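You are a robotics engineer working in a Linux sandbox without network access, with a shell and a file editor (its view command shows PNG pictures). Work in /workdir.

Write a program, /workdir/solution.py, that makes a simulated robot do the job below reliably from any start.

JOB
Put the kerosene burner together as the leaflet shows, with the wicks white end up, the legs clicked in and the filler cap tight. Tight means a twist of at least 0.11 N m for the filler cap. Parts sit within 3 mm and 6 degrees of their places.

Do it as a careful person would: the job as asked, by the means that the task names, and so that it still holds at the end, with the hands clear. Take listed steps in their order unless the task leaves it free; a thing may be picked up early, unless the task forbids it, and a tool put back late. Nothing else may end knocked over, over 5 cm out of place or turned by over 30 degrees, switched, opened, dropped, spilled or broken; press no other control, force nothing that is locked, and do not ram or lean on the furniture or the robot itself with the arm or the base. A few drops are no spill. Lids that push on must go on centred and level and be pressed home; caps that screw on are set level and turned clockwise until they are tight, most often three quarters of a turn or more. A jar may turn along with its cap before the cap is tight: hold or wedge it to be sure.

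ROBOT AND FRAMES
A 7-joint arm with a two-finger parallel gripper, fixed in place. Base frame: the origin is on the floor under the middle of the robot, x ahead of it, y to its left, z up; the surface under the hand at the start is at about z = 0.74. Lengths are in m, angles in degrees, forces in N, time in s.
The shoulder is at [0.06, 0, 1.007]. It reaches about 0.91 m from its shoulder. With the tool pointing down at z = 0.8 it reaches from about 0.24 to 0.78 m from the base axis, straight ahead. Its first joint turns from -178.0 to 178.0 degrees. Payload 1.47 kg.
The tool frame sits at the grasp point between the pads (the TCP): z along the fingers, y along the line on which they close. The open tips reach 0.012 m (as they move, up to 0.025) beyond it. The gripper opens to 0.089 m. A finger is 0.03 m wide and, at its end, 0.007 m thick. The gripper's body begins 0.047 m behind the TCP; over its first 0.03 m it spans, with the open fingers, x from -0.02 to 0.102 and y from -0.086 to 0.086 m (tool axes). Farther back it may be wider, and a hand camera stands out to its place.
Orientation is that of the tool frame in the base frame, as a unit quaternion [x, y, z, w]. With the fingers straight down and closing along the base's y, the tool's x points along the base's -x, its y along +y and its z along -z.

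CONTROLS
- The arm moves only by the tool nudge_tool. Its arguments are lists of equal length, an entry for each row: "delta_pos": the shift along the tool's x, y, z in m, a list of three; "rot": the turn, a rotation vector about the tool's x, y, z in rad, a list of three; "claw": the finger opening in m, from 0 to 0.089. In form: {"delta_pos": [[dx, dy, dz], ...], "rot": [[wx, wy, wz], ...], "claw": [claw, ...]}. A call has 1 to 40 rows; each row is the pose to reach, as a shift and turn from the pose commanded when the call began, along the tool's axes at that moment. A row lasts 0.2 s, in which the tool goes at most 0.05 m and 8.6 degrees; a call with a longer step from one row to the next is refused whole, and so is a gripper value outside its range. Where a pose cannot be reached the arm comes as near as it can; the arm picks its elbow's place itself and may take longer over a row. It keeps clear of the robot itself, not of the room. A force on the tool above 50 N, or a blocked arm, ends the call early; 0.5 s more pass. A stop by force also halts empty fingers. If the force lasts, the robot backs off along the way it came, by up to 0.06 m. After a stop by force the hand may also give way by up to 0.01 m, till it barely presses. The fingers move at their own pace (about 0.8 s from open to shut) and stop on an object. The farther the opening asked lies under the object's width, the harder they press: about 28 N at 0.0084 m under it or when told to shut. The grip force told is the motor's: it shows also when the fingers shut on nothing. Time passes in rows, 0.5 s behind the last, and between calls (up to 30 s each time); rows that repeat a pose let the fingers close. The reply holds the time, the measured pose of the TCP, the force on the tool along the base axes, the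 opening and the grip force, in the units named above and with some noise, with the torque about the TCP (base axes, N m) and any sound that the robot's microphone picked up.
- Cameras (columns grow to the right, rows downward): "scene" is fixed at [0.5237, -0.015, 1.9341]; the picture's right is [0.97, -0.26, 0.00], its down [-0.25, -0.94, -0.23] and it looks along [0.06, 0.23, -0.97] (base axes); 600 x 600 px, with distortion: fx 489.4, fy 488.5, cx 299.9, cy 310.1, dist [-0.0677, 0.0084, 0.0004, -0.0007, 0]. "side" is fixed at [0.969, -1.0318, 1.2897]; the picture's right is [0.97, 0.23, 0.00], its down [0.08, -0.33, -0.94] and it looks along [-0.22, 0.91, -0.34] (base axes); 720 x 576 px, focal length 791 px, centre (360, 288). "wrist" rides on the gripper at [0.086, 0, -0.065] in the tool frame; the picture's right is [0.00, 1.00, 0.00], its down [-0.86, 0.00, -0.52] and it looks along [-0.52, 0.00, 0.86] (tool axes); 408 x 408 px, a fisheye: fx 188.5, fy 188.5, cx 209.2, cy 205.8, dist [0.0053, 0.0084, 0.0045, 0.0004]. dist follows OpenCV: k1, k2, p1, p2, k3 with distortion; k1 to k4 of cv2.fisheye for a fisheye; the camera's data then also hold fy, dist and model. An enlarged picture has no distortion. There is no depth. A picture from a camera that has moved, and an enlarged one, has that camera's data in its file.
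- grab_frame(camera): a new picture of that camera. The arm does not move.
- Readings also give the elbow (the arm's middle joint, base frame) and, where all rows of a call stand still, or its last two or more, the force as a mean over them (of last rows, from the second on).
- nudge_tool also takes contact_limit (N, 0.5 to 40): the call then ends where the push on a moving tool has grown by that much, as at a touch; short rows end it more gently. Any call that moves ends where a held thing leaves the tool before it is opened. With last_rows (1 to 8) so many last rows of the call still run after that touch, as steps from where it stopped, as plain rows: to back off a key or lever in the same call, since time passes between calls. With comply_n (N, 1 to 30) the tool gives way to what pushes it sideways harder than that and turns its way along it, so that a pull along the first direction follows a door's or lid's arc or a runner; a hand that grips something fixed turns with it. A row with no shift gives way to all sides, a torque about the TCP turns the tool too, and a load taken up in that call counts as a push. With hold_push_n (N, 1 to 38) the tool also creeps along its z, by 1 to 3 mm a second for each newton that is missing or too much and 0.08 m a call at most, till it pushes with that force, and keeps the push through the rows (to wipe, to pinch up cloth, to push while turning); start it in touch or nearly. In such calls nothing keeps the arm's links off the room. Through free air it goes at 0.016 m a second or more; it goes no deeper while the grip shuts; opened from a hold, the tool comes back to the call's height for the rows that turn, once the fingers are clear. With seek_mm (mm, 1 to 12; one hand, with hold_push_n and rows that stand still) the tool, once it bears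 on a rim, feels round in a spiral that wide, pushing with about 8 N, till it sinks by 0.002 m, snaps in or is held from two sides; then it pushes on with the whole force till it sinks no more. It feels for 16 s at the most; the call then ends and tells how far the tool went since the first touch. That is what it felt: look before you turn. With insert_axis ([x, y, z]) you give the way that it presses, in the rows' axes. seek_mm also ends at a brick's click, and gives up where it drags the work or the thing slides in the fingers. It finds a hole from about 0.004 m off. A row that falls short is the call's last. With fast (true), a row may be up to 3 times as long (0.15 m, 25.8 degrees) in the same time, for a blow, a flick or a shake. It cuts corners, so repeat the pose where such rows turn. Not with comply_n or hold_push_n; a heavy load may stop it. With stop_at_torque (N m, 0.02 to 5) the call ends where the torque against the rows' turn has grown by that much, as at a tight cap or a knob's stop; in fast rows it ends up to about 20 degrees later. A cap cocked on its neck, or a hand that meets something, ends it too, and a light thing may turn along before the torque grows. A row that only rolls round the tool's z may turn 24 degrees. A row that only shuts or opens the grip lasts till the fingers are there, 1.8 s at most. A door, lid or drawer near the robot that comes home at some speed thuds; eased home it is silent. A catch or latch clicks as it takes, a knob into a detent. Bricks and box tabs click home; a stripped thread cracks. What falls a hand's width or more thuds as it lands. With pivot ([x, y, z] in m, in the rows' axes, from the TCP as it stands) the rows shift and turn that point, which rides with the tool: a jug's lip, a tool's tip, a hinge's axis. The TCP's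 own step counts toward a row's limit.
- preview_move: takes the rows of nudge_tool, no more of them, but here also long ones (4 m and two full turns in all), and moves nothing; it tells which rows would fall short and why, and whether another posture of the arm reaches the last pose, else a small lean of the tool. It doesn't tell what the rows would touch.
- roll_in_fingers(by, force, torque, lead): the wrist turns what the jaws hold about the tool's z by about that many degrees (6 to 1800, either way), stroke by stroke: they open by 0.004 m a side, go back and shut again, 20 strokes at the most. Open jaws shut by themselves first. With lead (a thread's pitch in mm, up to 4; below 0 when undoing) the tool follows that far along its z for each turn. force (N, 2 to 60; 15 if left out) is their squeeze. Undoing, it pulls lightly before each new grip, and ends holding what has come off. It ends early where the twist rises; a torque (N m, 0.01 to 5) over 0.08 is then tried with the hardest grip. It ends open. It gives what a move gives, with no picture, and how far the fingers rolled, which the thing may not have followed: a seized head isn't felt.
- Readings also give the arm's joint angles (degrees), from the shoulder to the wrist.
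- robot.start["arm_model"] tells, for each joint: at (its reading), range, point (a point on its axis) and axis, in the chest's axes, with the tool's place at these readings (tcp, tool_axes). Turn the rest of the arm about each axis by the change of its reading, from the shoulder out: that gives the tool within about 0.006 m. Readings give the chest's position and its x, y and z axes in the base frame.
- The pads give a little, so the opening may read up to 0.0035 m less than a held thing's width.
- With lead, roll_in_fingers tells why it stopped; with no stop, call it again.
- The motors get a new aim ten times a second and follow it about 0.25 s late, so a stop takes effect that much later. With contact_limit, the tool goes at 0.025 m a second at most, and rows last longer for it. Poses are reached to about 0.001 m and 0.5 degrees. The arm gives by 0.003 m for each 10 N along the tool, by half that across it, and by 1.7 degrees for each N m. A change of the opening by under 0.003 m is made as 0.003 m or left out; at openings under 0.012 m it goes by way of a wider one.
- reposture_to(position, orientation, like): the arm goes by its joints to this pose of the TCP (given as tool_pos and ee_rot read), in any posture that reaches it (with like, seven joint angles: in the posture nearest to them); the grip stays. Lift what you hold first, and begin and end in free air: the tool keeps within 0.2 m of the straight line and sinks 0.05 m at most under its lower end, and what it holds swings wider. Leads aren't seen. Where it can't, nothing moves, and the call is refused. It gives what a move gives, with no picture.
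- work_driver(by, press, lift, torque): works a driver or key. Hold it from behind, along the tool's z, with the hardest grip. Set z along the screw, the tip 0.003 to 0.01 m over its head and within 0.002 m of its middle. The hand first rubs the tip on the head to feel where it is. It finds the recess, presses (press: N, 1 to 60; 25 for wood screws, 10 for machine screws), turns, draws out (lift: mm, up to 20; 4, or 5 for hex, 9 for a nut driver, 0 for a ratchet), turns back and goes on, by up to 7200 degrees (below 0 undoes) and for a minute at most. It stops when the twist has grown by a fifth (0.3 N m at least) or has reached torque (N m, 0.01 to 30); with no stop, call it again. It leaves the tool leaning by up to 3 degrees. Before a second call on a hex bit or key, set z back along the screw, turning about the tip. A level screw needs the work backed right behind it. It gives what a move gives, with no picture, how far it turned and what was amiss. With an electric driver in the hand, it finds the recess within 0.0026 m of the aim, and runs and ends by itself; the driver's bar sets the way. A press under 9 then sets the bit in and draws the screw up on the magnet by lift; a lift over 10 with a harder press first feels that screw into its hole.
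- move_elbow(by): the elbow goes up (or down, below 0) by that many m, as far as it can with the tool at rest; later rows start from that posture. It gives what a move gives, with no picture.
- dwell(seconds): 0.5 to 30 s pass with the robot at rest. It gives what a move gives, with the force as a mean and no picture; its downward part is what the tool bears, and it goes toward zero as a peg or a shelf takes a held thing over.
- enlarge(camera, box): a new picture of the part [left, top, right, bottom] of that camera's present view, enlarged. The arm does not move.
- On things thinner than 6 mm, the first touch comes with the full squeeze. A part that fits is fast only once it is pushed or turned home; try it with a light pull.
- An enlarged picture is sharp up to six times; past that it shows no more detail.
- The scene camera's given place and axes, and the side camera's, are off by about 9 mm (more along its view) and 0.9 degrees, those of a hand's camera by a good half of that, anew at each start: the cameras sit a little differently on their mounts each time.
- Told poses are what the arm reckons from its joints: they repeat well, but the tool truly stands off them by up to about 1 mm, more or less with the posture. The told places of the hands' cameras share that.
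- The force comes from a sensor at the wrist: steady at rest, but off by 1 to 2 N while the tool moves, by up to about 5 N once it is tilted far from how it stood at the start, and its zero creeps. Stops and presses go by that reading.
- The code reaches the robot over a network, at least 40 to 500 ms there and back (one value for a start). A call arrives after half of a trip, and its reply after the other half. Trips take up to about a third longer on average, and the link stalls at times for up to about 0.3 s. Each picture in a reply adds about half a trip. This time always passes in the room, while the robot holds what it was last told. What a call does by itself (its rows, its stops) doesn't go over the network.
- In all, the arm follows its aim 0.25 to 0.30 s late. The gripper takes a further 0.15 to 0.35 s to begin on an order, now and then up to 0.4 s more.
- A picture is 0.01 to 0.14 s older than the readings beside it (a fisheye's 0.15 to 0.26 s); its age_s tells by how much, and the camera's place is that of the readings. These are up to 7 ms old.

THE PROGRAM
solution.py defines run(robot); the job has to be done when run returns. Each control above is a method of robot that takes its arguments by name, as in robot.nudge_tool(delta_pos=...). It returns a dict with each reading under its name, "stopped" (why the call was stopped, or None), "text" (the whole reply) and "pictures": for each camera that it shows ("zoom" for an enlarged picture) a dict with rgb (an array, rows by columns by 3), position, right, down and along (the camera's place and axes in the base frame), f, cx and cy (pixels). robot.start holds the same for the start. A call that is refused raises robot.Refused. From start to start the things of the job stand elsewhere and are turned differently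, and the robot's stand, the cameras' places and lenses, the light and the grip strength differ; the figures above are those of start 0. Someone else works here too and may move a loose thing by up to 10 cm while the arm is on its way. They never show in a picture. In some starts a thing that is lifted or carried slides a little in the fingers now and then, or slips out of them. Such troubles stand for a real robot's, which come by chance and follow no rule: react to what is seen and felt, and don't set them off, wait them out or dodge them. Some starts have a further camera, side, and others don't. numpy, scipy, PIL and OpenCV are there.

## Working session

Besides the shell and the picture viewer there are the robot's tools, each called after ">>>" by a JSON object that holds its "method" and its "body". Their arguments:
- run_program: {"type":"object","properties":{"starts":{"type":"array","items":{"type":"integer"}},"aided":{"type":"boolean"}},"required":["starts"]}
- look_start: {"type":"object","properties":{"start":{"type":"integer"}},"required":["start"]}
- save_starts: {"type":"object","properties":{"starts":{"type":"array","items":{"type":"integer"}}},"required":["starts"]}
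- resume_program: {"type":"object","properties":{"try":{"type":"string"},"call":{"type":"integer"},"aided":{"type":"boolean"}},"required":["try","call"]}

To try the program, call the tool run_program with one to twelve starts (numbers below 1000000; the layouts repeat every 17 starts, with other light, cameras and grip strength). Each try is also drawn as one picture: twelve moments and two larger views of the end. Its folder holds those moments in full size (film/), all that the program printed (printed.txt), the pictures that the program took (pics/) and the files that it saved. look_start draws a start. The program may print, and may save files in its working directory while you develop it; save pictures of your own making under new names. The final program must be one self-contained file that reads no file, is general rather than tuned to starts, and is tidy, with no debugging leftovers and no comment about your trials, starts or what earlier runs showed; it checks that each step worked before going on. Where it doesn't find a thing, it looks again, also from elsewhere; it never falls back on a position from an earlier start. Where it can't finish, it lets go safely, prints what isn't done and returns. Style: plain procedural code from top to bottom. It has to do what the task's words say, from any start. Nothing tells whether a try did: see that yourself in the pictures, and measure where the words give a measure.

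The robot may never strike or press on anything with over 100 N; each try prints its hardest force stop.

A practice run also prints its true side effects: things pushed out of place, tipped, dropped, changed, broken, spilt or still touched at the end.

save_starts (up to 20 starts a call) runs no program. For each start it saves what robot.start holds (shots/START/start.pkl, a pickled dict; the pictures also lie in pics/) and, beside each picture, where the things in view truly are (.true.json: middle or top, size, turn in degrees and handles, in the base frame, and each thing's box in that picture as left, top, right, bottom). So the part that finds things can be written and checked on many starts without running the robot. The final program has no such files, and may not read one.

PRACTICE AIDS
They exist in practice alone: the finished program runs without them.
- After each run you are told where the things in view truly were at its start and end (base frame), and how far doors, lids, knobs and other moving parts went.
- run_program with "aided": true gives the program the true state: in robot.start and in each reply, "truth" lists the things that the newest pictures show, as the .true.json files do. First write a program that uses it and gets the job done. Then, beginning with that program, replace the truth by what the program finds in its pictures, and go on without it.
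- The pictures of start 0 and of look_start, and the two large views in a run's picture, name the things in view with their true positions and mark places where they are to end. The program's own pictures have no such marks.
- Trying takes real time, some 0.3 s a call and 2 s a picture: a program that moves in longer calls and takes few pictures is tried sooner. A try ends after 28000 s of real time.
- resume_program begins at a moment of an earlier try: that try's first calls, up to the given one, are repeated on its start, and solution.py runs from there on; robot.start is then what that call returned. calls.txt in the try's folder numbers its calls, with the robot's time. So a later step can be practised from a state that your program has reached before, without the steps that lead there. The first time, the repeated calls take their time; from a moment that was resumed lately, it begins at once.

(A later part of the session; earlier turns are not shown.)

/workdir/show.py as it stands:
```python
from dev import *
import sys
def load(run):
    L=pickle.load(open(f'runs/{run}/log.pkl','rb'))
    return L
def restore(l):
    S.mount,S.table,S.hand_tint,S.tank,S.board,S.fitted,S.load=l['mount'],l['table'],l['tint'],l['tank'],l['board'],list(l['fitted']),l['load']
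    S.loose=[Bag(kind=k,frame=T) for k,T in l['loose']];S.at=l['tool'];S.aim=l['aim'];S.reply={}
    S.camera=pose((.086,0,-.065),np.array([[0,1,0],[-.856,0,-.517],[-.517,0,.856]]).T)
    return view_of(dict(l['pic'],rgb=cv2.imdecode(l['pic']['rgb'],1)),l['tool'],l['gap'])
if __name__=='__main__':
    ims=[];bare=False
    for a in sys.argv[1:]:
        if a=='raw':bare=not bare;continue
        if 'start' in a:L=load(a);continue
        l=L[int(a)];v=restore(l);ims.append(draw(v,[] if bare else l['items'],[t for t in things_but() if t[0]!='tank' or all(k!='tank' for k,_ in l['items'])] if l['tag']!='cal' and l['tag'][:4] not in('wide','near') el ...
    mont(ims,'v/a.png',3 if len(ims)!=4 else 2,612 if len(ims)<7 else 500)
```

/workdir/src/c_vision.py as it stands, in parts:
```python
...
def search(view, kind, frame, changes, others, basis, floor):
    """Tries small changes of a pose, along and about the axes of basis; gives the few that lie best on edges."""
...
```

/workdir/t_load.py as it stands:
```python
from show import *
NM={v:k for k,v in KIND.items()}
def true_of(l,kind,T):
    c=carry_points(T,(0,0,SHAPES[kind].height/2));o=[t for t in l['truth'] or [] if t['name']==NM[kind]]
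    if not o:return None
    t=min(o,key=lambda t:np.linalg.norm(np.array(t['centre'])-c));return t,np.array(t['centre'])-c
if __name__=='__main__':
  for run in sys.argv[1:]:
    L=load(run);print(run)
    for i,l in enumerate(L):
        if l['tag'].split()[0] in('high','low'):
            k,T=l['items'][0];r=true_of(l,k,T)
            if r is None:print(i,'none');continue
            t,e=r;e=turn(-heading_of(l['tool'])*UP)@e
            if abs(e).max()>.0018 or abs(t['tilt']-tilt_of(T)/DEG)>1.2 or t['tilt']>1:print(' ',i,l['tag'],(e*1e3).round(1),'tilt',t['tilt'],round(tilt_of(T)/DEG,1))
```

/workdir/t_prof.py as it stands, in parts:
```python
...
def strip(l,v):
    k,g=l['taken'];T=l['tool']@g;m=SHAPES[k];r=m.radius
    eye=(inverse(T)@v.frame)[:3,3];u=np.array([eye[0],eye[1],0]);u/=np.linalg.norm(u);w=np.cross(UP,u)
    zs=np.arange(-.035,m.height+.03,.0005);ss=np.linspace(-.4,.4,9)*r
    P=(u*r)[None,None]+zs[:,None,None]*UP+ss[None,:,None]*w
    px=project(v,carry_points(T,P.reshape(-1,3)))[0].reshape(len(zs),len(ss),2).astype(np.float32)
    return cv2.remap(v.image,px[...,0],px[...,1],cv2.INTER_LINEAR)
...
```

```bash
cd /workdir; for s in 81 88; do echo == $s; grep -n -B6 -A14 "MISHAP" runs/018_start$s/log.txt | grep -v "  find" | cut -c1-210; done;  grep -E "MISSED|STOPPED|moved|LOST|refused" runs/018_start*/log.txt | cut -c1-160; cat t_true.py; python3 t_true.py $(cd runs; ls -d 018_* 017_start{54,70,71,72,73,74,75,78,79,80})
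```

```text
== 81
116-[603] #59 wide jacket
117-[611] #60 near jacket 0.75 [-0.115  1.119 -0.153]
118-[616] gripped jacket 0.0048 26.90 lean 10
119-[621] HEARD ['heard: thud']
120-[621] STOPPED stopped in row 10: the held thing left the tool; the commanded pose is now the measured one
121:[621] MISHAP the burner jacket slipped out of the fingers
122-[621] #61 mishap
123-[626] #62 scene
124-[626] survey [('ring', [0.893, 0.048]), ('jacket', [0.425, 0.638]), ('leg', [0.732, -0.05]), ('leg', [0.657, 0.014]), ('leg', [0.695, -0.017])] tank [0.631 0.262]
126-[645] #63 wide jacket
127-[649] #64 near jacket 0.73 [ 0.467 -0.089 -0.253]
128-[654] gripped jacket 0.0048 27.10 lean 0
129-[657] STOPPED stopped in row 8: the held thing left the tool; the commanded pose is now the measured one
130:[657] MISHAP the burner jacket slipped out of the fingers
131-[657] #65 mishap
132-[662] #66 scene
133-[662] survey [('ring', [0.893, 0.048]), ('jacket', [0.413, 0.631]), ('leg', [0.732, -0.05]), ('leg', [0.657, 0.014]), ('leg', [0.695, -0.017])] tank [0.631 0.262]
135-[674] #67 wide jacket
136-[678] #68 near jacket 0.85 [-0.607  0.308 -0.412]
137-[684] gripped jacket 0.0048 26.30 lean 0
138-[694] #69 high jacket tank 0.81 [-0.5  0.6] 0.2 load 0.73 [-0.4 -1.2 -0.6] [ 0.1  0.4 -0. ]
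139-[696] #70 low jacket tank 0.76 [ 0.2 -0.1] 0.0 load 0.65 [-0.2 -0.1  0.4] [ 0.4 -0.3 -0. ]
140-[701] insert jacket True short 0.6 [-0.2, 0.4, -0.2] 0.0048
141-[706] #71 seat jacket 0.83 [ 0.209 -1.066 -0.062] 0.23
143-[714] #72 wide leg
144-[718] #73 near leg 0.92 [ 0.477  0.255 -0.027]
== 88
124-[593] #62 seat spreader 0.86 [-0.172 -0.509 -0.955] 0.40
126-[603] #63 wide jacket
127-[608] #64 near jacket 0.69 [-0.498  0.022 -0.175]
128-[614] gripped jacket 0.0048 27.00 lean 0
129-[616] STOPPED stopped in row 8: the held thing left the tool; the commanded pose is now the measured one
130:[616] MISHAP the burner jacket slipped out of the fingers
131-[616] #65 mishap
132-[620] #66 scene
133-[620] survey [('ring', [0.883, 0.089]), ('jacket', [0.49, 0.573]), ('leg', [0.748, -0.03]), ('leg', [0.664, 0.024]), ('leg', [0.704, -0.003])] tank [0.628 0.26 ]
135-[638] #67 wide jacket
136-[643] #68 near jacket 0.91 [-0.443  0.372 -0.267]
137-[648] gripped jacket 0.0048 26.20 lean 0
138-[657] #69 high jacket tank 0.78 [-0.5 -0.1] -0.3 load 0.70 [-0.9 -0.2  0.1] [-0.4  0.3 -0. ]
139-[659] #70 low jacket tank 0.73 [-0.1  0. ] 0.2 load 0.67 [-1.  -0.4 -0.3] [-0.3  0.3  0. ]
140-[664] insert jacket True short -0.4 [0.3, 0.5, 0.0] 0.0048
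141-[670] #71 seat jacket 0.79 [-0.077 -0.695 -0.214] 0.11
143-[676] #72 wide leg
144-[679] #73 near leg 0.94 [-0.15  -0.148  0.015]
runs/018_start76/log.txt:[544] moved outer 0.06
runs/018_start81/log.txt:[621] STOPPED stopped in row 10: the held thing left the tool; the commanded pose is now the measured one
runs/018_start81/log.txt:[657] STOPPED stopped in row 8: the held thing left the tool; the commanded pose is now the measured one
runs/018_start84/log.txt:[71] moved cap 0.09
runs/018_start84/log.txt:[612] #60 LOST spreader tank 0.11 [20.6 44.9] -3.9
runs/018_start87/log.txt:[79] moved cap 0.06
runs/018_start88/log.txt:[515] moved outer 0.07
runs/018_start88/log.txt:[616] STOPPED stopped in row 8: the held thing left the tool; the commanded pose is now the measured one
from t_load import *
# truth of the held part against the NOMINAL grip (as taken), heading frame, mm
for run in sys.argv[1:]:
    L=load(run);print(run);prev=None
    for i,l in enumerate(L):
        if l["tag"].split()[0] in('high','low'):
            k,g=l['taken'];T=l['tool']@g;r=true_of(l,k,T)
            if r is None:print(i,'none');continue
            t,e=r;e=turn(-heading_of(l['tool'])*UP)@e
            key=(k,g.tobytes())
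            if key!=prev or np.abs(e-pe).max()>.001: print('  ',i,l['tag'],(e*1e3).round(1),'tilt',t['tilt'],'gap',l['gap'])
            prev=key;pe=e
017_start54
   10 high cap [-1.   0.6 -0.1] tilt 0 gap 0.0312
   16 high wick [-1.1 -0.7  0.2] tilt 0 gap 0.012
   21 high wick [ 0.1 -0.   0.2] tilt 1 gap 0.012
   26 high wick [-0.9 -0.4 -0.5] tilt 1 gap 0.012
   31 high wick [-0.5  0.6 -0.7] tilt 0 gap 0.012
   36 high wick [-1.3  0.5  0.2] tilt 1 gap 0.012
   41 high wick [ 0.  -0.1  0.3] tilt 0 gap 0.012
   46 high inner [-0.6  0.4 -0.7] tilt 0 gap 0.0512
   51 high outer [-0.6 -1.4 -0.3] tilt 0 gap 0.0052
   56 high spreader [-1.3  0.6 -1.3] tilt 0 gap 0.0135
   57 low spreader [-0.6 -0.1 -0.1] tilt 0 gap 0.0135
   61 high jacket [ 0.7 -1.2 -1.8] tilt 1 gap 0.0047
   66 high leg [-0.3 -0.2  0.2] tilt 0 gap 0.0143
   70 high leg [-0.5  0.7 -0.9] tilt 0 gap 0.0148
   74 high leg [-0.2 -0.2 -0.3] tilt 0 gap 0.0148
   80 high ring [-0.6  0.5 -0.5] tilt 0 gap 0.006
017_start70
   10 high cap [1.  0.1 0.4] tilt 0 gap 0.0312
   16 high wick [0.2 0.1 0.2] tilt 1 gap 0.012
   17 low wick [0.1 0.3 1.3] tilt 1 gap 0.012
   21 high wick [ 0.9  0.5 -0.1] tilt 0 gap 0.012
   22 low wick [ 1.  -0.3  1.1] tilt 0 gap 0.012
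   26 high wick [0.  0.1 0. ] tilt 1 gap 0.0115
   31 high wick [-0.1  0.1  0.9] tilt 1 gap 0.0115
   32 low wick [ 0.2 -0.2 -0.3] tilt 1 gap 0.0115
   36 high wick [0.6 0.1 0.8] tilt 1 gap 0.012
   41 high wick [ 1.4 -0.   0.6] tilt 0 gap 0.012
   46 high inner [ 0.5 -0.   0.6] tilt 0 gap 0.0508
   51 high outer [-0.2 -0.7  0.4] tilt 0 gap 0.0053
   56 high spreader [ 1.1  0.5 -0.6] tilt 0 gap 0.014
   61 high jacket [ 0.1  0.9 -0.8] tilt 1 gap 0.0047
   66 high leg [ 1.2 -0.  -0.6] tilt 0 gap 0.0147
   70 high leg [ 1.  -0.4  0.2] tilt 0 gap 0.0145
   71 low leg [ 2.1 -0.3  0.8] tilt 0 gap 0.0145
   74 high leg [ 1.  -0.7  0. ] tilt 0 gap 0.0147
   80 high ring [0.4 0.1 1.1] tilt 0 gap 0.006
017_start71
   10 high cap [-0.2  0.5 -0.2] tilt 0 gap 0.0315
   16 high wick [-1.   0.7 -0.2] tilt 1 gap 0.012
   21 high wick [ 0.3  1.  -0.6] tilt 1 gap 0.012
   26 high wick [-0.4  0.2 -0.8] tilt 1 gap 0.012
   31 high wick [0.3 0.4 0.1] tilt 1 gap 0.0116
   36 high wick [0.3 0.4 0.3] tilt 1 gap 0.0116
   41 high wick [-0.5 -0.  -0.5] tilt 1 gap 0.012
   46 high inner [-0.5  0.7 -0.2] tilt 0 gap 0.0511
   51 high outer [-0.  -0.3 -0. ] tilt 0 gap 0.0051
   56 high spreader [-0.3 -0.  -1.1] tilt 0 gap 0.0137
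   61 high jacket [ 0.1 -0.7 -0.4] tilt 1 gap 0.0047
   66 high leg [ 0.4  0.7 -0.8] tilt 0 gap 0.0148
   70 high leg [ 0.1  0.3 -0.7] tilt 0 gap 0.0148
   74 high leg [-0.2  0.9  1. ] tilt 1 gap 0.0148
   80 high ring [-0.6  0.2  0. ] tilt 0 gap 0.0061
017_start72
   10 high cap [-1.7 -0.1  1. ] tilt 0 gap 0.0304
   16 high wick [ 0.6 -0.3  1.1] tilt 1 gap 0.012
   21 high wick [0.4 0.4 1.1] tilt 1 gap 0.012
   27 high wick [ 0.3 -0.1  0.9] tilt 1 gap 0.0116
   34 high wick [0.5 0.7 2. ] tilt 1 gap 0.012
   41 high wick [0.7 0.4 0.7] tilt 1 gap 0.012
   46 high wick [ 0.  -0.2  0.8] tilt 1 gap 0.012
   51 high inner [ 0.   0.  -6.5] tilt 0 gap 0.0512
   56 high outer [-2.5 -1.1  0.7] tilt 1 gap 0.006
   61 high spreader [-1.  -0.4 -0.1] tilt 0 gap 0.0136
   66 high jacket [-0.3  1.  -0.1] tilt 1 gap 0.0048
   71 high leg [-1.1 -0.   1.1] tilt 0 gap 0.0148
   75 high leg [-1.8  0.2  0.4] tilt 0 gap 0.0148
   79 high leg [-1.6  0.7 -9.1] tilt 0 gap 0.0144
   83 high ring [-1.3 -0.3  0.3] tilt 0 gap 0.006
017_start73
   10 high cap [-0.4 -0.2  0.6] tilt 0 gap 0.0315
   16 high wick [ 0.6 -0.  -0.1] tilt 0 gap 0.0119
   21 high wick [1.  0.2 0.9] tilt 1 gap 0.0119
   26 high wick [0.7 0.7 0.1] tilt 1 gap 0.0119
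   31 high wick [1.1 0.  0.4] tilt 1 gap 0.0115
   36 high wick [1.6 0.8 0.6] tilt 1 gap 0.0119
   37 low wick [ 1.6 -0.2  0.5] tilt 1 gap 0.0119
   41 high wick [ 0.5  1.1 -0.2] tilt 1 gap 0.0115
   46 high inner [0.9 0.8 0.7] tilt 0 gap 0.0511
   54 high outer [ 0.6  1.  -0.1] tilt 0 gap 0.0053
   59 high spreader [ 0.7  0.8 -0.2] tilt 0 gap 0.0136
   64 high jacket [ 0.5  0.8 -0.2] tilt 0 gap 0.0046
   69 high leg [0.6 0.3 0.6] tilt 0 gap 0.0147
   73 high leg [0.8 0.7 0.3] tilt 0 gap 0.0147
   77 high leg [ 1.2  0.7 -0.1] tilt 0 gap 0.0147
   81 high ring [ 1.5 -0.4  0.5] tilt 0 gap 0.0059
017_start74
   10 high cap [-0.4  0.3  0.2] tilt 0 gap 0.0304
   16 high wick [-1.1  0.  -0.4] tilt 1 gap 0.012
   21 high wick [-0.7  0.5 -0.1] tilt 1 gap 0.012
   26 high wick [-1.9  0.3 -0.2] tilt 1 gap 0.0115
   31 high wick [-1.1  0.5 -0.3] tilt 1 gap 0.012
   32 low wick [-0.5 -0.2  0.7] tilt 1 gap 0.012
   36 high wick [-1.8  0.1  0.6] tilt 0 gap 0.012
   41 high wick [-1.3  0.7 -0.2] tilt 1 gap 0.0115
   46 high inner [-1.8  0.6 -0.5] tilt 0 gap 0.0513
   51 high outer [-1.   0.2  0.6] tilt 0 gap 0.0053
   56 high spreader [ 0.9  0.2 -0.5] tilt 0 gap 0.0136
   61 high jacket [ 0.7  0.9 -0.8] tilt 1 gap 0.0048
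   66 high leg [ 0.4  0.1 -0.1] tilt 0 gap 0.0147
   70 high leg [ 0.4 -0.3 -0.8] tilt 0 gap 0.0145
   74 high leg [ 0.4 -0.2 -0.4] tilt 0 gap 0.0145
   78 high ring [-0.9  0.4  0.2] tilt 0 gap 0.006
017_start75
   10 high cap [-0.  -0.2 -0.5] tilt 0 gap 0.0304
   16 high wick [-1.1 -0.4  0.1] tilt 1 gap 0.0115
   21 high wick [-2.  -0.5  0.2] tilt 1 gap 0.0115
   26 high wick [-2.   0.2 -0.3] tilt 1 gap 0.0115
   31 high wick [-1.5 -0.6  0.2] tilt 1 gap 0.0115
   36 high wick [-1.4 -0.1 -0.8] tilt 1 gap 0.0115
   41 high wick [-1.7 -0.   0. ] tilt 1 gap 0.0115
   46 high inner [-2.   0.4  0.2] tilt 0 gap 0.0511
   51 high outer [ 0.2  0.7 -0.1] tilt 0 gap 0.0052
   56 high spreader [ 0.6 -0.3  0.1] tilt 0 gap 0.014
   61 high jacket [-0.6 -0.9 -0.1] tilt 1 gap 0.0049
   66 high leg [ 0.8 -0.6 -0.5] tilt 0 gap 0.0148
   70 high leg [ 0.7 -1.  -0.8] tilt 0 gap 0.0148
   71 low leg [ 0.7 -0.5  0.2] tilt 0 gap 0.0148
   74 high leg [ 0.2 -0.1 -0.6] tilt 0 gap 0.0148
   82 high ring [-0.7 -0.4 -0.4] tilt 0 gap 0.0059
   83 low ring [-1.9 -0.  -1. ] tilt 0 gap 0.0059
017_start78
   13 high cap [0.8 0.5 0.4] tilt 0 gap 0.0312
   19 high wick [-1.   0.   0.5] tilt 1 gap 0.012
   24 high wick [-1.4  0.1  0.4] tilt 1 gap 0.0116
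   29 high wick [-0.7  0.3  0.5] tilt 1 gap 0.012
   34 high wick [-0.8  0.2  0.4] tilt 0 gap 0.012
   39 high wick [-0.8  0.2 -0.7] tilt 1 gap 0.0116
   44 high wick [-0.6 -0.1  0.1] tilt 1 gap 0.012
   49 high inner [-1.3 -0.   0.2] tilt 0 gap 0.0512
   54 high outer [ 0.1  0.1 -0.3] tilt 0 gap 0.0052
   59 high spreader [ 1.5  0.8 -6.4] tilt 0 gap 0.0137
   64 high jacket [-0.6  0.7 -0.7] tilt 1 gap 0.0048
   69 high leg [ 0.1  0.  -0.2] tilt 0 gap 0.0148
   77 high leg [ 1.   0.5 -0.2] tilt 0 gap 0.0144
   81 high leg [0.6 0.4 0.3] tilt 0 gap 0.0148
   87 high ring [ 0.   0.  -0.7] tilt 0 gap 0.006
017_start79
   10 high cap [-0.7  0.9  0.6] tilt 0 gap 0.0313
   16 high wick [-2.4  0.5  0.8] tilt 0 gap 0.0121
   21 high wick [-1.   0.6  0.4] tilt 1 gap 0.0121
   22 low wick [-1.   0.6  1.5] tilt 1 gap 0.0121
   26 high wick [-2.1  1.3 -0.9] tilt 0 gap 0.0116
   31 high wick [-0.3  0.3  1.5] tilt 1 gap 0.0121
   33 low wick [-0.7 -0.7  0.6] tilt 1 gap 0.0121
   38 high wick [-2.2  0.4  0.9] tilt 1 gap 0.0121
   43 high wick [-3.   0.7  0.2] tilt 0 gap 0.0116
   49 high inner [-1.7  0.8  0.2] tilt 0 gap 0.0512
   54 high outer [-0.4  1.8 -6.5] tilt 0 gap 0.0048
   55 low outer [-0.4  1.3 -5.5] tilt 1 gap 0.0048
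   59 high spreader [-1.5  0.4 -0. ] tilt 0 gap 0.0139
   64 high jacket [0.4 1.5 0.3] tilt 0 gap 0.0048
   65 low jacket [ 1.5  1.8 -0.4] tilt 1 gap 0.0048
   69 high leg [ -1.1   0.8 -13.5] tilt 0 gap 0.0148
   73 high leg [-1.2  0.1  0.2] tilt 0 gap 0.0148
   77 high leg [-1.4  0.7  0.2] tilt 0 gap 0.0145
   83 high ring [-1.7  1.  -0.4] tilt 1 gap 0.006
017_start80
   10 high cap [0.6 1.  0. ] tilt 1 gap 0.0308
   16 high wick [-0.6  0.4 -0.4] tilt 0 gap 0.012
   21 high wick [ 1.   0.9 -0.6] tilt 0 gap 0.012
   26 high wick [ 0.6  0.4 -0.7] tilt 1 gap 0.0116
   32 high wick [ 0.2  1.3 -0.3] tilt 1 gap 0.012
   37 high wick [ 1.6  0.3 -0.6] tilt 0 gap 0.012
   42 high wick [ 0.6  0.5 -0.6] tilt 0 gap 0.0116
   47 high inner [ 0.6  0.9 -0.7] tilt 0 gap 0.0516
   52 high outer [-0.1  0.5 -0.2] tilt 0 gap 0.0052
   57 high spreader [ 0.3  0.3 -1.8] tilt 0 gap 0.014
   62 high jacket [ 0.   0.4 -1.7] tilt 1 gap 0.0048
   67 high leg [ 1.   1.  -0.5] tilt 0 gap 0.0148
   71 high leg [ 0.5  1.  -0.7] tilt 0 gap 0.0148
   75 high leg [ 0.4  0.6 -0.8] tilt 0 gap 0.0148
   79 high ring [-0.4  1.  -1.1] tilt 0 gap 0.006
018_start76
   10 high cap [-0.8 -0.1  0.4] tilt 0 gap 0.0312
   11 low cap [-0.1 -0.1  1.5] tilt 0 gap 0.0312
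   16 high wick [-0.4  0.7  0.8] tilt 0 gap 0.012
   21 high wick [-0.3  0.4  0.1] tilt 0 gap 0.012
   26 high wick [-0.7  1.2  0.2] tilt 1 gap 0.0116
   31 high wick [-0.4 -0.1  0.2] tilt 0 gap 0.012
   36 high wick [-0.5  0.3  0.4] tilt 0 gap 0.012
   41 high wick [-1.   0.4  0.3] tilt 1 gap 0.012
   46 high inner [0.  0.2 0.4] tilt 0 gap 0.0512
   54 high outer [-1.1  0.2  1.5] tilt 1 gap 0.0052
   59 high spreader [-0.3  0.4  0. ] tilt 0 gap 0.014
   60 low spreader [-0.4  0.1 -1. ] tilt 0 gap 0.014
   64 high jacket [0.7 0.6 0.4] tilt 0 gap 0.0044
   69 high leg [-0.8  0.7  0.1] tilt 0 gap 0.0148
   73 high leg [ 0.  -0.6 -0.1] tilt 0 gap 0.0144
   77 high leg [ 0.1 -0.5  0.2] tilt 0 gap 0.0144
   81 high ring [-0.2 -0.1  0. ] tilt 0 gap 0.006
018_start77
   10 high cap [-0.6  0.6 -0.3] tilt 0 gap 0.0311
   11 low cap [-1.2 -0.5  0.4] tilt 0 gap 0.0311
   16 high wick [ 0.4  0.1 -0.2] tilt 1 gap 0.0121
   21 high wick [ 1.5 -0.2  0.4] tilt 0 gap 0.0121
   26 high wick [0.7 0.3 0. ] tilt 1 gap 0.0115
   31 high wick [ 0.7 -0.  -0.3] tilt 1 gap 0.0121
   36 high wick [ 0.2  0.6 -0.3] tilt 1 gap 0.0121
   41 high wick [-0.4  0.3 -0.3] tilt 0 gap 0.0115
   46 high inner [0.1 0.3 0. ] tilt 0 gap 0.0517
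   51 high outer [ 0.5 -1.5 -0.1] tilt 0 gap 0.0052
   56 high spreader [-0.2 -0.5 -0.2] tilt 0 gap 0.0137
   57 low spreader [-0.2  0.5 -0.5] tilt 0 gap 0.0137
   61 high jacket [ 0.5 -0.7 -0.8] tilt 1 gap 0.0049
   66 high leg [-0.2  0.2 -0.3] tilt 0 gap 0.0144
   70 high leg [-0.6 -0.8 -1.7] tilt 0 gap 0.0144
   74 high leg [-0.4 -0.1 -0.1] tilt 0 gap 0.0144
   78 high ring [0.2 0.4 0.4] tilt 0 gap 0.0059
018_start81
   10 high cap [ 0.9 -0.3 -0.3] tilt 0 gap 0.0304
   16 high wick [ 1.1 -0.  -0.9] tilt 1 gap 0.012
   21 high wick [ 1.8 -0.  -1.1] tilt 0 gap 0.012
   26 high wick [ 2.   0.  -0.6] tilt 0 gap 0.012
   31 high wick [ 1.6 -0.6 -0.8] tilt 1 gap 0.012
   36 high wick [ 1.5 -0.4 -0.8] tilt 0 gap 0.012
   41 high wick [ 1.2  0.5 -0.4] tilt 0 gap 0.012
   46 high inner [ 1.6 -0.3 -0.6] tilt 0 gap 0.0512
   51 high outer [-0.4 -1.3 -0.7] tilt 0 gap 0.0052
   56 high spreader [-0.1  0.3 -0.5] tilt 0 gap 0.014
   69 high jacket [ 0.4 -0.9 -1.2] tilt 1 gap 0.0048
   74 high leg [ 1.6  0.6 -0.7] tilt 0 gap 0.0144
   78 high leg [  1.2   0.3 -18.8] tilt 1 gap 0.0144
   82 high leg [ 1.4  0.3 -0.8] tilt 0 gap 0.0149
   88 high ring [ 1.4 -0.5 -0.2] tilt 0 gap 0.006
018_start82
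   10 high cap [ 1.5 -0.7  1.7] tilt 0 gap 0.0317
   16 high wick [-0.3  0.1  1.9] tilt 0 gap 0.0119
   21 high wick [ 0.1 -0.8  1.8] tilt 1 gap 0.0119
   26 high wick [-0.6 -0.   2.3] tilt 1 gap 0.0115
   31 high wick [-0.2 -0.5  1.8] tilt 1 gap 0.0119
   36 high wick [ 0.6 -0.4  1. ] tilt 1 gap 0.0115
   41 high wick [-0.9  0.7  1.9] tilt 1 gap 0.0115
   42 low wick [0.3 0.4 1. ] tilt 1 gap 0.0115
   46 high inner [0.1 0.1 1.6] tilt 0 gap 0.0511
   51 high outer [-1.2  0.8  1.5] tilt 1 gap 0.0058
   58 high spreader [0.4 0.5 0.9] tilt 0 gap 0.014
   59 low spreader [ 0.9  1.3 -0.1] tilt 0 gap 0.014
   63 high jacket [-0.8 -0.2  0.9] tilt 1 gap 0.0047
   68 high leg [0.5 0.6 1.6] tilt 0 gap 0.0148
   72 high leg [ 1.3 -0.   1.4] tilt 0 gap 0.0148
   76 high leg [0.6 0.2 1.1] tilt 0 gap 0.0148
   82 high ring [ 0.7 -0.5  1.3] tilt 0 gap 0.0061
018_start83
   10 high cap [-1.4  0.3  0.5] tilt 0 gap 0.0304
   16 high wick [-1.6  0.3  0.6] tilt 1 gap 0.012
   21 high wick [-0.9 -0.9  0.1] tilt 0 gap 0.012
   26 high wick [-1.3  0.1  1. ] tilt 0 gap 0.012
   31 high wick [-0.5  0.6  1. ] tilt 0 gap 0.012
   32 low wick [-0.3 -0.6  0.7] tilt 0 gap 0.012
   36 high wick [-1.5 -0.3  0.2] tilt 1 gap 0.012
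   41 high wick [-1.2  0.3  0.9] tilt 1 gap 0.012
   42 low wick [-0.8  0.3 -0.1] tilt 0 gap 0.012
   46 high inner [-1.6  0.1  0.4] tilt 0 gap 0.0515
   51 high outer [-0.2 -1.   0.2] tilt 0 gap 0.0051
   56 high spreader [-0.7 -0.1 -0.2] tilt 0 gap 0.0136
   61 high jacket [ 0.3 -0.2 -0.6] tilt 1 gap 0.0048
   66 high leg [-0.3 -0.2  1. ] tilt 0 gap 0.0147
   70 high leg [ 0.1  0.1 -0.1] tilt 0 gap 0.0147
   74 high leg [0.2 0.3 1. ] tilt 0 gap 0.0147
   80 high ring [-0.7  0.3 -0.1] tilt 0 gap 0.0061
018_start84
   13 high cap [-1.2  0.   0.4] tilt 0 gap 0.0308
   19 high wick [1.1 0.5 0. ] tilt 1 gap 0.012
   24 high wick [0.5 0.6 0.7] tilt 1 gap 0.012
   25 low wick [ 0.9 -0.4  0.3] tilt 1 gap 0.012
   29 high wick [0.8 0.  0.4] tilt 1 gap 0.0115
   34 high wick [1.3 0.9 0.2] tilt 1 gap 0.012
   39 high wick [ 1.2 -0.1  0.3] tilt 1 gap 0.012
   44 high wick [1.2 0.  0.7] tilt 1 gap 0.012
   49 high inner [ 1.  -0.2  0.4] tilt 0 gap 0.0512
   54 high outer [ 1.  -1.1  0.2] tilt 0 gap 0.0053
   59 high spreader [ 0.3 -0.5 -0.3] tilt 0 gap 0.014
   65 high jacket [ 0.4 -1.1 -0.4] tilt 0 gap 0.0048
   70 high leg [-0.4  0.3  0.6] tilt 0 gap 0.0148
   74 high leg [-0.3 -0.2  0. ] tilt 0 gap 0.0148
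   78 high leg [-0.2  0.2 -0.5] tilt 0 gap 0.0148
   82 high ring [ 1.1 -0.7  0.5] tilt 0 gap 0.0059
018_start85
   10 high cap [-0.2  0.1  0.7] tilt 0 gap 0.0304
   16 high wick [1.1 0.4 0.2] tilt 1 gap 0.012
   21 high wick [0.7 0.6 0.1] tilt 0 gap 0.012
   26 high wick [ 0.2 -0.5  0.6] tilt 1 gap 0.0116
   31 high wick [ 0.6 -0.6 -0. ] tilt 0 gap 0.012
   36 high wick [ 0.4  0.  -0.2] tilt 1 gap 0.0116
   41 high wick [0.9 0.  0.1] tilt 0 gap 0.012
   46 high inner [0.6 0.4 0.7] tilt 0 gap 0.0512
   51 high outer [-0.7  0.8 -0.4] tilt 0 gap 0.0052
   56 high spreader [ 0.1  0.1 -0.3] tilt 0 gap 0.014
   61 high jacket [-0.2  0.7 -0.5] tilt 0 gap 0.0044
   66 high leg [-0.   0.2  0.3] tilt 0 gap 0.0148
   70 high leg [-0.2 -0.3 -0. ] tilt 0 gap 0.0148
   74 high leg [-0.1  0.3  0.1] tilt 0 gap 0.0148
   78 high ring [ 0.7 -0.   0.7] tilt 0 gap 0.006
018_start86
   10 high cap [0.2 0.4 0.1] tilt 0 gap 0.0313
   16 high wick [ 0.6  0.3 -0.9] tilt 1 gap 0.0115
   17 low wick [ 1.7  0.5 -0.4] tilt 1 gap 0.0115
   21 high wick [ 1.4 -0.1 -0.3] tilt 1 gap 0.012
   26 high wick [ 0.9  0.5 -0.2] tilt 0 gap 0.0115
   31 high wick [ 0.9  0.7 -0.5] tilt 1 gap 0.012
   36 high wick [0.1 0.2 0.1] tilt 0 gap 0.0115
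   41 high wick [1.8 0.2 0.3] tilt 1 gap 0.012
   46 high inner [ 0.5  0.9 -0.9] tilt 0 gap 0.0517
   51 high outer [ 0.5 -1.  -0. ] tilt 0 gap 0.0053
   56 high spreader [-0.2  0.3 -0.5] tilt 0 gap 0.0141
   61 high jacket [-1.4 -0.5 -1.2] tilt 0 gap 0.0048
   66 high leg [1.2 0.1 0.5] tilt 0 gap 0.0147
   70 high leg [ 0.7  0.  -0.1] tilt 0 gap 0.0145
   74 high leg [  0.8  -1.  -20.5] tilt 1 gap 0.0145
   78 high ring [-1.5 -0.1 -5.4] tilt 5 gap 0.0061
018_start87
   13 high cap [0.3 0.4 0.1] tilt 0 gap 0.0304
   19 high wick [1.3 0.7 0.6] tilt 1 gap 0.012
   24 high wick [0.8 0.7 0.8] tilt 1 gap 0.012
   29 high wick [ 0.3  0.1 -0.6] tilt 1 gap 0.0116
   34 high wick [ 0.6  0.6 -0.4] tilt 1 gap 0.012
   39 high wick [1.3 0.  0.6] tilt 1 gap 0.012
   44 high wick [ 0.7  0.2 -0.3] tilt 1 gap 0.012
   45 low wick [ 1.4 -1.   0.2] tilt 1 gap 0.012
   49 high inner [0.7 0.8 0. ] tilt 0 gap 0.0512
   54 high outer [ 0.9 -0.2  0.3] tilt 0 gap 0.0052
   59 high spreader [ 1.5  0.7 -0.2] tilt 0 gap 0.014
   64 high jacket [ 1.1  0.1 -0.5] tilt 1 gap 0.0048
   69 high leg [1.4 0.4 0.5] tilt 0 gap 0.0144
   73 high leg [ 0.7 -0.4 -0.1] tilt 0 gap 0.0144
   74 low leg [ 1.4  0.6 -0.3] tilt 0 gap 0.0144
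   77 high leg [ 1.5 -0.3 -0.3] tilt 0 gap 0.0148
   83 high ring [0.6 0.9 0.5] tilt 0 gap 0.006
018_start88
   10 high cap [0.3 0.4 1.2] tilt 0 gap 0.0316
   16 high wick [ 0.1 -0.1 -0.1] tilt 0 gap 0.0121
   21 high wick [ 0.7  0.2 -0.1] tilt 0 gap 0.0121
   27 high wick [0.7 0.7 0.6] tilt 0 gap 0.0121
   32 high wick [1.7 0.4 0.9] tilt 0 gap 0.0121
   37 high wick [0.6 0.4 0.7] tilt 1 gap 0.0121
   42 high wick [0.9 0.1 0.1] tilt 0 gap 0.0121
   47 high inner [ 0.6  0.  -0.4] tilt 0 gap 0.0512
   55 high outer [ 0.7 -1.4  0.6] tilt 0 gap 0.0053
   60 high spreader [ 0.6  0.5 -1. ] tilt 0 gap 0.0139
   69 high jacket [-0.  -0.6  0.6] tilt 0 gap 0.0048
   74 high leg [ 0.9  0.5 -0.1] tilt 0 gap 0.0148
   78 high leg [0.7 0.8 1. ] tilt 0 gap 0.0148
   82 high leg [0.3 0.8 0.4] tilt 0 gap 0.0148
   88 high ring [ 0.5 -0.2  0.9] tilt 0 gap 0.006
   89 low ring [0.2 0.9 0.8] tilt 0 gap 0.006
018_start89
   12 high cap [ 0.9 -0.4  0.4] tilt 0 gap 0.0308
   18 high wick [ 1.2 -0.7  0.8] tilt 1 gap 0.0121
   23 high wick [ 1.2 -0.1  0.1] tilt 1 gap 0.0121
   28 high wick [ 0.5  0.2 -0.1] tilt 1 gap 0.0115
   33 high wick [2.6 0.2 0.8] tilt 1 gap 0.0121
   38 high wick [ 1.1 -0.4  0.4] tilt 1 gap 0.0115
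   43 high wick [1.1 0.  0.8] tilt 0 gap 0.0121
   48 high inner [1.4 0.5 0.6] tilt 0 gap 0.0511
   53 high outer [-2.8  0.9  1.8] tilt 1 gap 0.0056
   58 high spreader [1.4 0.  0.6] tilt 0 gap 0.014
   63 high jacket [-1.2 -0.4 -1.4] tilt 1 gap 0.0049
   68 high leg [1.1 0.2 0.9] tilt 0 gap 0.0148
   72 high leg [ 2.1  0.2 -0.3] tilt 0 gap 0.0148
   76 high leg [ 1.4  0.8 -0.3] tilt 0 gap 0.0144
   80 high ring [1.7 0.3 0.4] tilt 0 gap 0.0059
018_start90
   10 high cap [-0.1  0.3  0.7] tilt 0 gap 0.0308
   16 high wick [ 0.5 -0.4  0.1] tilt 1 gap 0.012
   21 high wick [1.3 0.4 0.1] tilt 1 gap 0.012
   26 high wick [ 1.1 -0.5 -0.2] tilt 0 gap 0.0116
   31 high wick [ 0.5 -0.2  0.4] tilt 1 gap 0.0116
   36 high wick [ 1.8  0.2 -0.1] tilt 1 gap 0.012
   37 low wick [1.8 0.6 1. ] tilt 1 gap 0.012
   41 high wick [ 1.2 -0.5 -1. ] tilt 0 gap 0.0116
   46 high inner [ 0.7 -0.3 -0. ] tilt 0 gap 0.0516
   51 high outer [-0.1  1.6  0.9] tilt 0 gap 0.0052
   56 high spreader [ 1.   0.3 -0.4] tilt 0 gap 0.0136
   61 high jacket [-0.2  0.7 -0.5] tilt 1 gap 0.0044
   66 high leg [1.1 0.2 0.3] tilt 0 gap 0.0144
   70 high leg [ 0.7  0.4 -0. ] tilt 0 gap 0.0149
   74 high leg [1.  0.3 0.3] tilt 1 gap 0.0149
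   78 high ring [ 1.2  0.1 -0.1] tilt 0 gap 0.006
```

```bash
cd /workdir; grep -A6 -B3 "LOST" runs/018_start84/log.txt | cut -c1-170; python3 show.py 018_start84 59 60 61; cat > t_sum.py <<'E'
import sys,glob,re,collections,numpy as np
# weakest supports and odd events per run prefix
for pre in sys.argv[1:]:
    low=collections.defaultdict(list)
    for f in sorted(glob.glob(f'runs/{pre}_start*/log.txt')):
        s=f.split('start')[1].split('/')[0]
        for l in open(f):
            m=re.search(r'#(\d+) (high|low) (\w+) tank ([\d.]+)(?:.* load ([\d.]+))?',l)
            if m:
                low[m[2]+' '+m[3]+' tank'].append((float(m[4]),s,m[1]))
                if m[5]:low[m[2]+' '+m[3]+' load'].append((float(m[5]),s,m[1]))
            m=re.search(r'#(\d+) (near|seat) (\w+) ([\d.]+)',l)
            if m:low[m[2]+' '+m[3]].append((float(m[4]),s,m[1]))
            m=re.search(r'insert (\w+) (\w+) short (-?[\d.]+)',l)
            if m and (m[2]!='True' or float(m[3])>2.5):print(s,l.strip()[:100])
            if re.search('MISSED|STOPPED|LOST|refused|MISHAP|tank moved',l):print(s,l.strip()[:110])
    for k,v in sorted(low.items()):
        v.sort()
        if v[0][0]<0.62:print(k,'med',v[len(v)//2][0],[x for x in v[:4] if x[0]<.62])
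E
python3 t_sum.py 017 018
```

```text
[595] #58 near spreader 0.94 [-0.358  0.409 -0.014]
[601] gripped spreader 0.014 27.90 lean 45
[611] #59 high spreader tank 0.92 [0.3 0.4] -0.0 load 0.81 [-0.5 -0.7 -1.1] [-0.4  0.2  0. ]
[612] #60 LOST spreader tank 0.11 [20.6 44.9] -3.9
[612] #61 low spreader tank 0.83 [ 0.1 -0.3] -0.0 load 0.85 [-0.4 -0.8 -0.7] [-0.4  0.3  0. ]
[618] insert spreader True short -0.6 [-1.1, -0.1, 1.3] 0.014
[623] #62 seat spreader 0.82 [ 0.468 -0.403 -0.885] 0.62
[633]   find jacket [0.7, 0.15, 0.37]
[633] #63 wide jacket
[641] #64 near jacket 0.75 [ 0.547 -0.882  0.207]
70 [997] insert ring True short 3.3 [1.9, 1.5, -2.7] 0.006
72 [405] insert wick True short 20.3 [-0.5, 0.1, -0.3] 0.0116
72 [413] insert wick True short 20.0 [0.0, 0.2, -0.7] 0.0116
72 [476] insert wick True short 19.4 [-0.3, 0.3, -0.3] 0.012
72 [484] insert wick True short 19.4 [-0.4, 0.0, -0.2] 0.012
72 [957] insert leg True short 9.7 [-0.1, 0.2, 0.4] 0.0144
75 [902] STOPPED stopped in row 10: the held thing left the tool; the commanded pose is now the measured one
75 [902] MISHAP the pot ring slipped out of the fingers
78 [725] STOPPED stopped in row 8: the held thing left the tool; the commanded pose is now the measured one
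78 [725] MISHAP the burner leg slipped out of the fingers
79 [375] insert wick True short 20.4 [-0.4, -0.2, 0.6] 0.0121
79 [381] insert wick True short 20.5 [-0.7, 0.2, 0.5] 0.0121
79 [474] insert wick True short 21.0 [0.0, -0.1, 0.2] 0.0116
79 [686] insert leg True short 14.8 [0.4, 0.2, 0.6] 0.0148
high outer load med 0.72 [(0.53, '72', '56'), (0.53, '75', '51'), (0.57, '54', '51')]
low jacket load med 0.63 [(0.57, '54', '62'), (0.6, '74', '62')]
low outer load med 0.71 [(0.49, '54', '52'), (0.49, '80', '53'), (0.51, '71', '52'), (0.55, '75', '52')]
near cap med 0.82 [(0.2, '78', '9')]
near jacket med 0.84 [(0.61, '71', '60')]
near outer med 0.82 [(0.13, '73', '50')]
81 [621] STOPPED stopped in row 10: the held thing left the tool; the commanded pose is now the measured one
81 [621] MISHAP the burner jacket slipped out of the fingers
81 [657] STOPPED stopped in row 8: the held thing left the tool; the commanded pose is now the measured one
81 [657] MISHAP the burner jacket slipped out of the fingers
81 [781] insert leg True short 19.1 [0.5, 0.4, 0.3] 0.0144
82 [545] insert outer True short 7.5 [0.7, 0.4, -0.3] 0.0058
82 [550] insert outer True short 8.1 [0.2, 0.1, 0.6] 0.0058
84 [612] #60 LOST spreader tank 0.11 [20.6 44.9] -3.9
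86 [750] insert leg True short 20.5 [0.0, 0.8, 0.6] 0.0145
88 [616] STOPPED stopped in row 8: the held thing left the tool; the commanded pose is now the measured one
88 [616] MISHAP the burner jacket slipped out of the fingers
high outer load med 0.73 [(0.51, '89', '53'), (0.61, '77', '51')]
low jacket load med 0.73 [(0.56, '86', '62'), (0.57, '89', '64'), (0.61, '84', '66')]
low outer load med 0.68 [(0.39, '89', '54'), (0.46, '82', '52'), (0.5, '77', '52'), (0.53, '82', '53')]
low ring tank med 0.77 [(0.61, '87', '84')]
near cap med 0.8 [(0.1, '87', '9'), (0.2, '84', '9')]
near jacket med 0.75 [(0.61, '86', '60')]
near outer med 0.84 [(0.04, '88', '51'), (0.1, '76', '50')]
seat outer med 0.75 [(0.59, '77', '53')]
```

View /workdir/v/a.png

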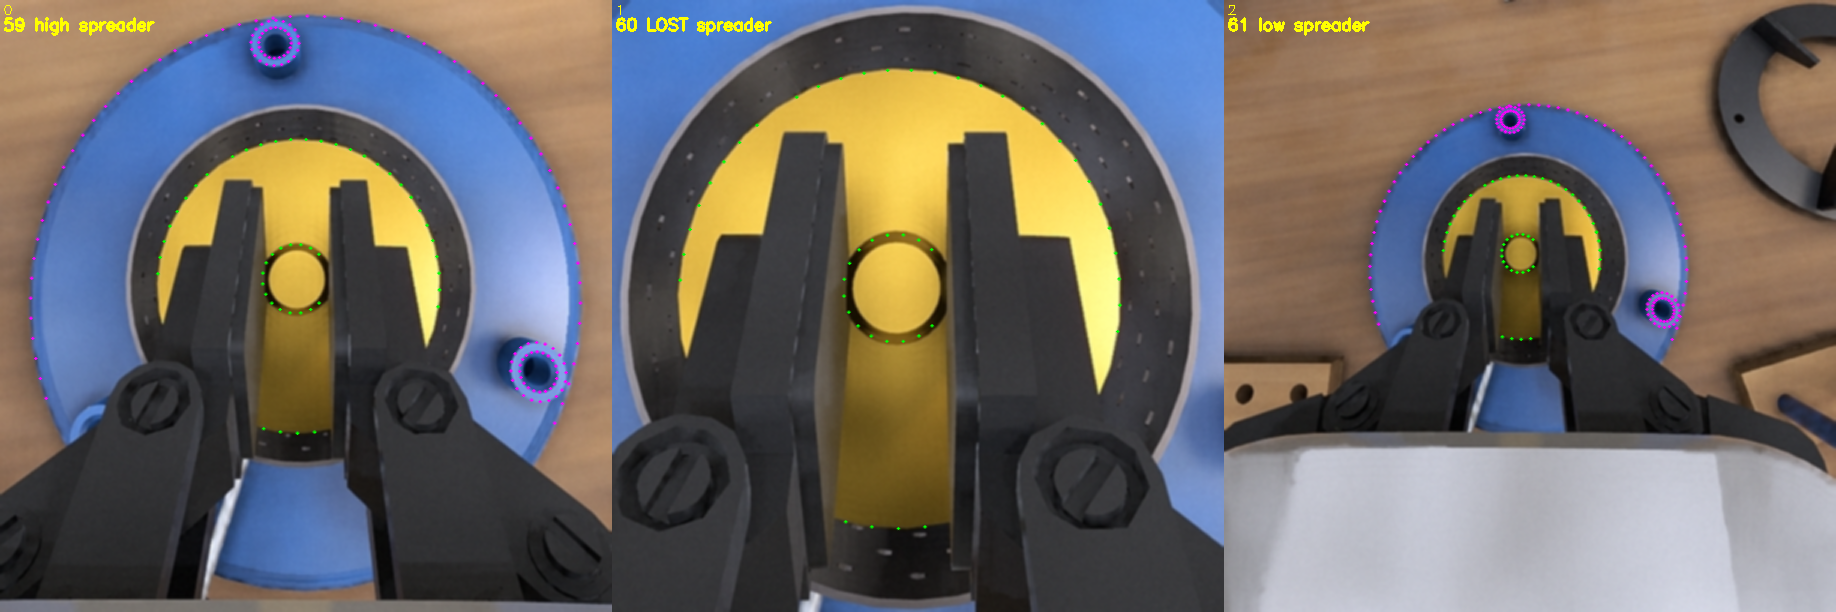

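```bash
cd /workdir; for s in 018_start82 018_start89 017_start72 018_start77; do grep -E "outer" runs/$s/log.txt | grep -v -E "survey|find" | cut -c1-150; python3 t_load.py $s | grep outer; done; python3 show.py 018_start82 51 52 53 018_start89 53 54 018_start77 52
```

```text
[519] #49 wide outer
[524] #50 near outer 0.84 [-0.052 -0.054  0.061]
[530] gripped outer 0.0058 26.60 lean 15
[539] #51 high outer tank 0.87 [-0.4 -0.7] 0.1 load 0.83 [-1.5  0.6 -0.8] [ 1.4  0.7 -0. ]
[541] #52 low outer tank 0.90 [-0.1  0.4] 0.1 load 0.46 [-0.6 -0.1  1.6] [-0.1 -0.4  0. ]
[545] insert outer True short 7.5 [0.7, 0.4, -0.3] 0.0058
[546] #53 low outer tank 0.85 [ 0.1 -0. ] -0.1 load 0.53 [-0.3 -0.2  1.9] [-0.3 -0.7  0. ]
[550] insert outer True short 8.1 [0.2, 0.1, 0.6] 0.0058
[551] #54 low outer tank 0.85 [-0.2  0.2] 0.0 load 0.55 [-0.4  0.3 -0.7] [ 2.2  1.9 -0. ]
[555] insert outer True short 2.5 [1.9, -1.3, 0.7] 0.0058
[561] #55 seat outer 0.82 [-0.429  0.213 -0.114] 0.25
  53 low outer [-1.9  1.4  0.5] tilt 1 0.5
  54 low outer [-0.7 -0.3  1.4] tilt 1 3.4
[508] #51 wide outer
[513] #52 near outer 0.75 [ 0.373  0.038 -0.255]
[519] gripped outer 0.0056 27.40 lean 15
[527] #53 high outer tank 0.77 [-0.2 -0. ] -0.0 load 0.51 [ 0.   0.3 -1.6] [ 1.5  4.2 -0. ]
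[529] #54 low outer tank 0.79 [ 0.1 -0.2] -0.0 load 0.39 [-0.3 -0.3 -0.3] [ 1.3  4.2 -0. ]
[533] insert outer True short 1.5 [-0.4, 0.0, 1.3] 0.0056
[539] #55 seat outer 0.75 [ 0.139 -0.854 -0.407] 0.25
  53 high outer [-1.2  0.   2.3] tilt 1 4.4
  54 low outer [-1.   0.1  1.4] tilt 4 0.2
[671] #54 wide outer
[679] #55 near outer 0.75 [-0.278  0.329 -0.218]
[687] gripped outer 0.006 27.10 lean 15
[696] #56 high outer tank 0.82 [-0.2  0.3] 0.0 load 0.53 [-1.  -0.6 -3.6] [-2.6  1.4  0. ]
[700] #57 low outer tank 0.85 [ 0.2 -0.2] -0.3 load 0.57 [-0.4 -0.3 -1.1] [-2.7  2.  -0. ]
[705] insert outer True short 2.5 [-0.9, 0.8, 0.0] 0.0064
[713] #58 seat outer 0.82 [ 0.172 -1.274 -0.4  ] 0.16
  56 high outer [-0.9  0.6  2.3] tilt 1 2.7
  57 low outer [-2.   0.6 -0.1] tilt 2 0.7
[532] #49 wide outer
[538] #50 near outer 0.81 [ 0.004 -0.352 -0.193]
[544] gripped outer 0.0052 27.30 lean 0
[553] #51 high outer tank 0.85 [0.2 0.1] 0.0 load 0.61 [ 0.4 -1.1 -1.3] [-1.   0.3  0. ]
[555] #52 low outer tank 0.86 [-0.3  0.1] 0.0 load 0.50 [ 0.3 -0.8  0.5] [ 0.4 -0.   0. ]
[560] insert outer True short 0.6 [-0.3, 0.2, -0.1] 0.0052
[566] #53 seat outer 0.59 [ 0.196 -1.043 -1.319] 0.48
```

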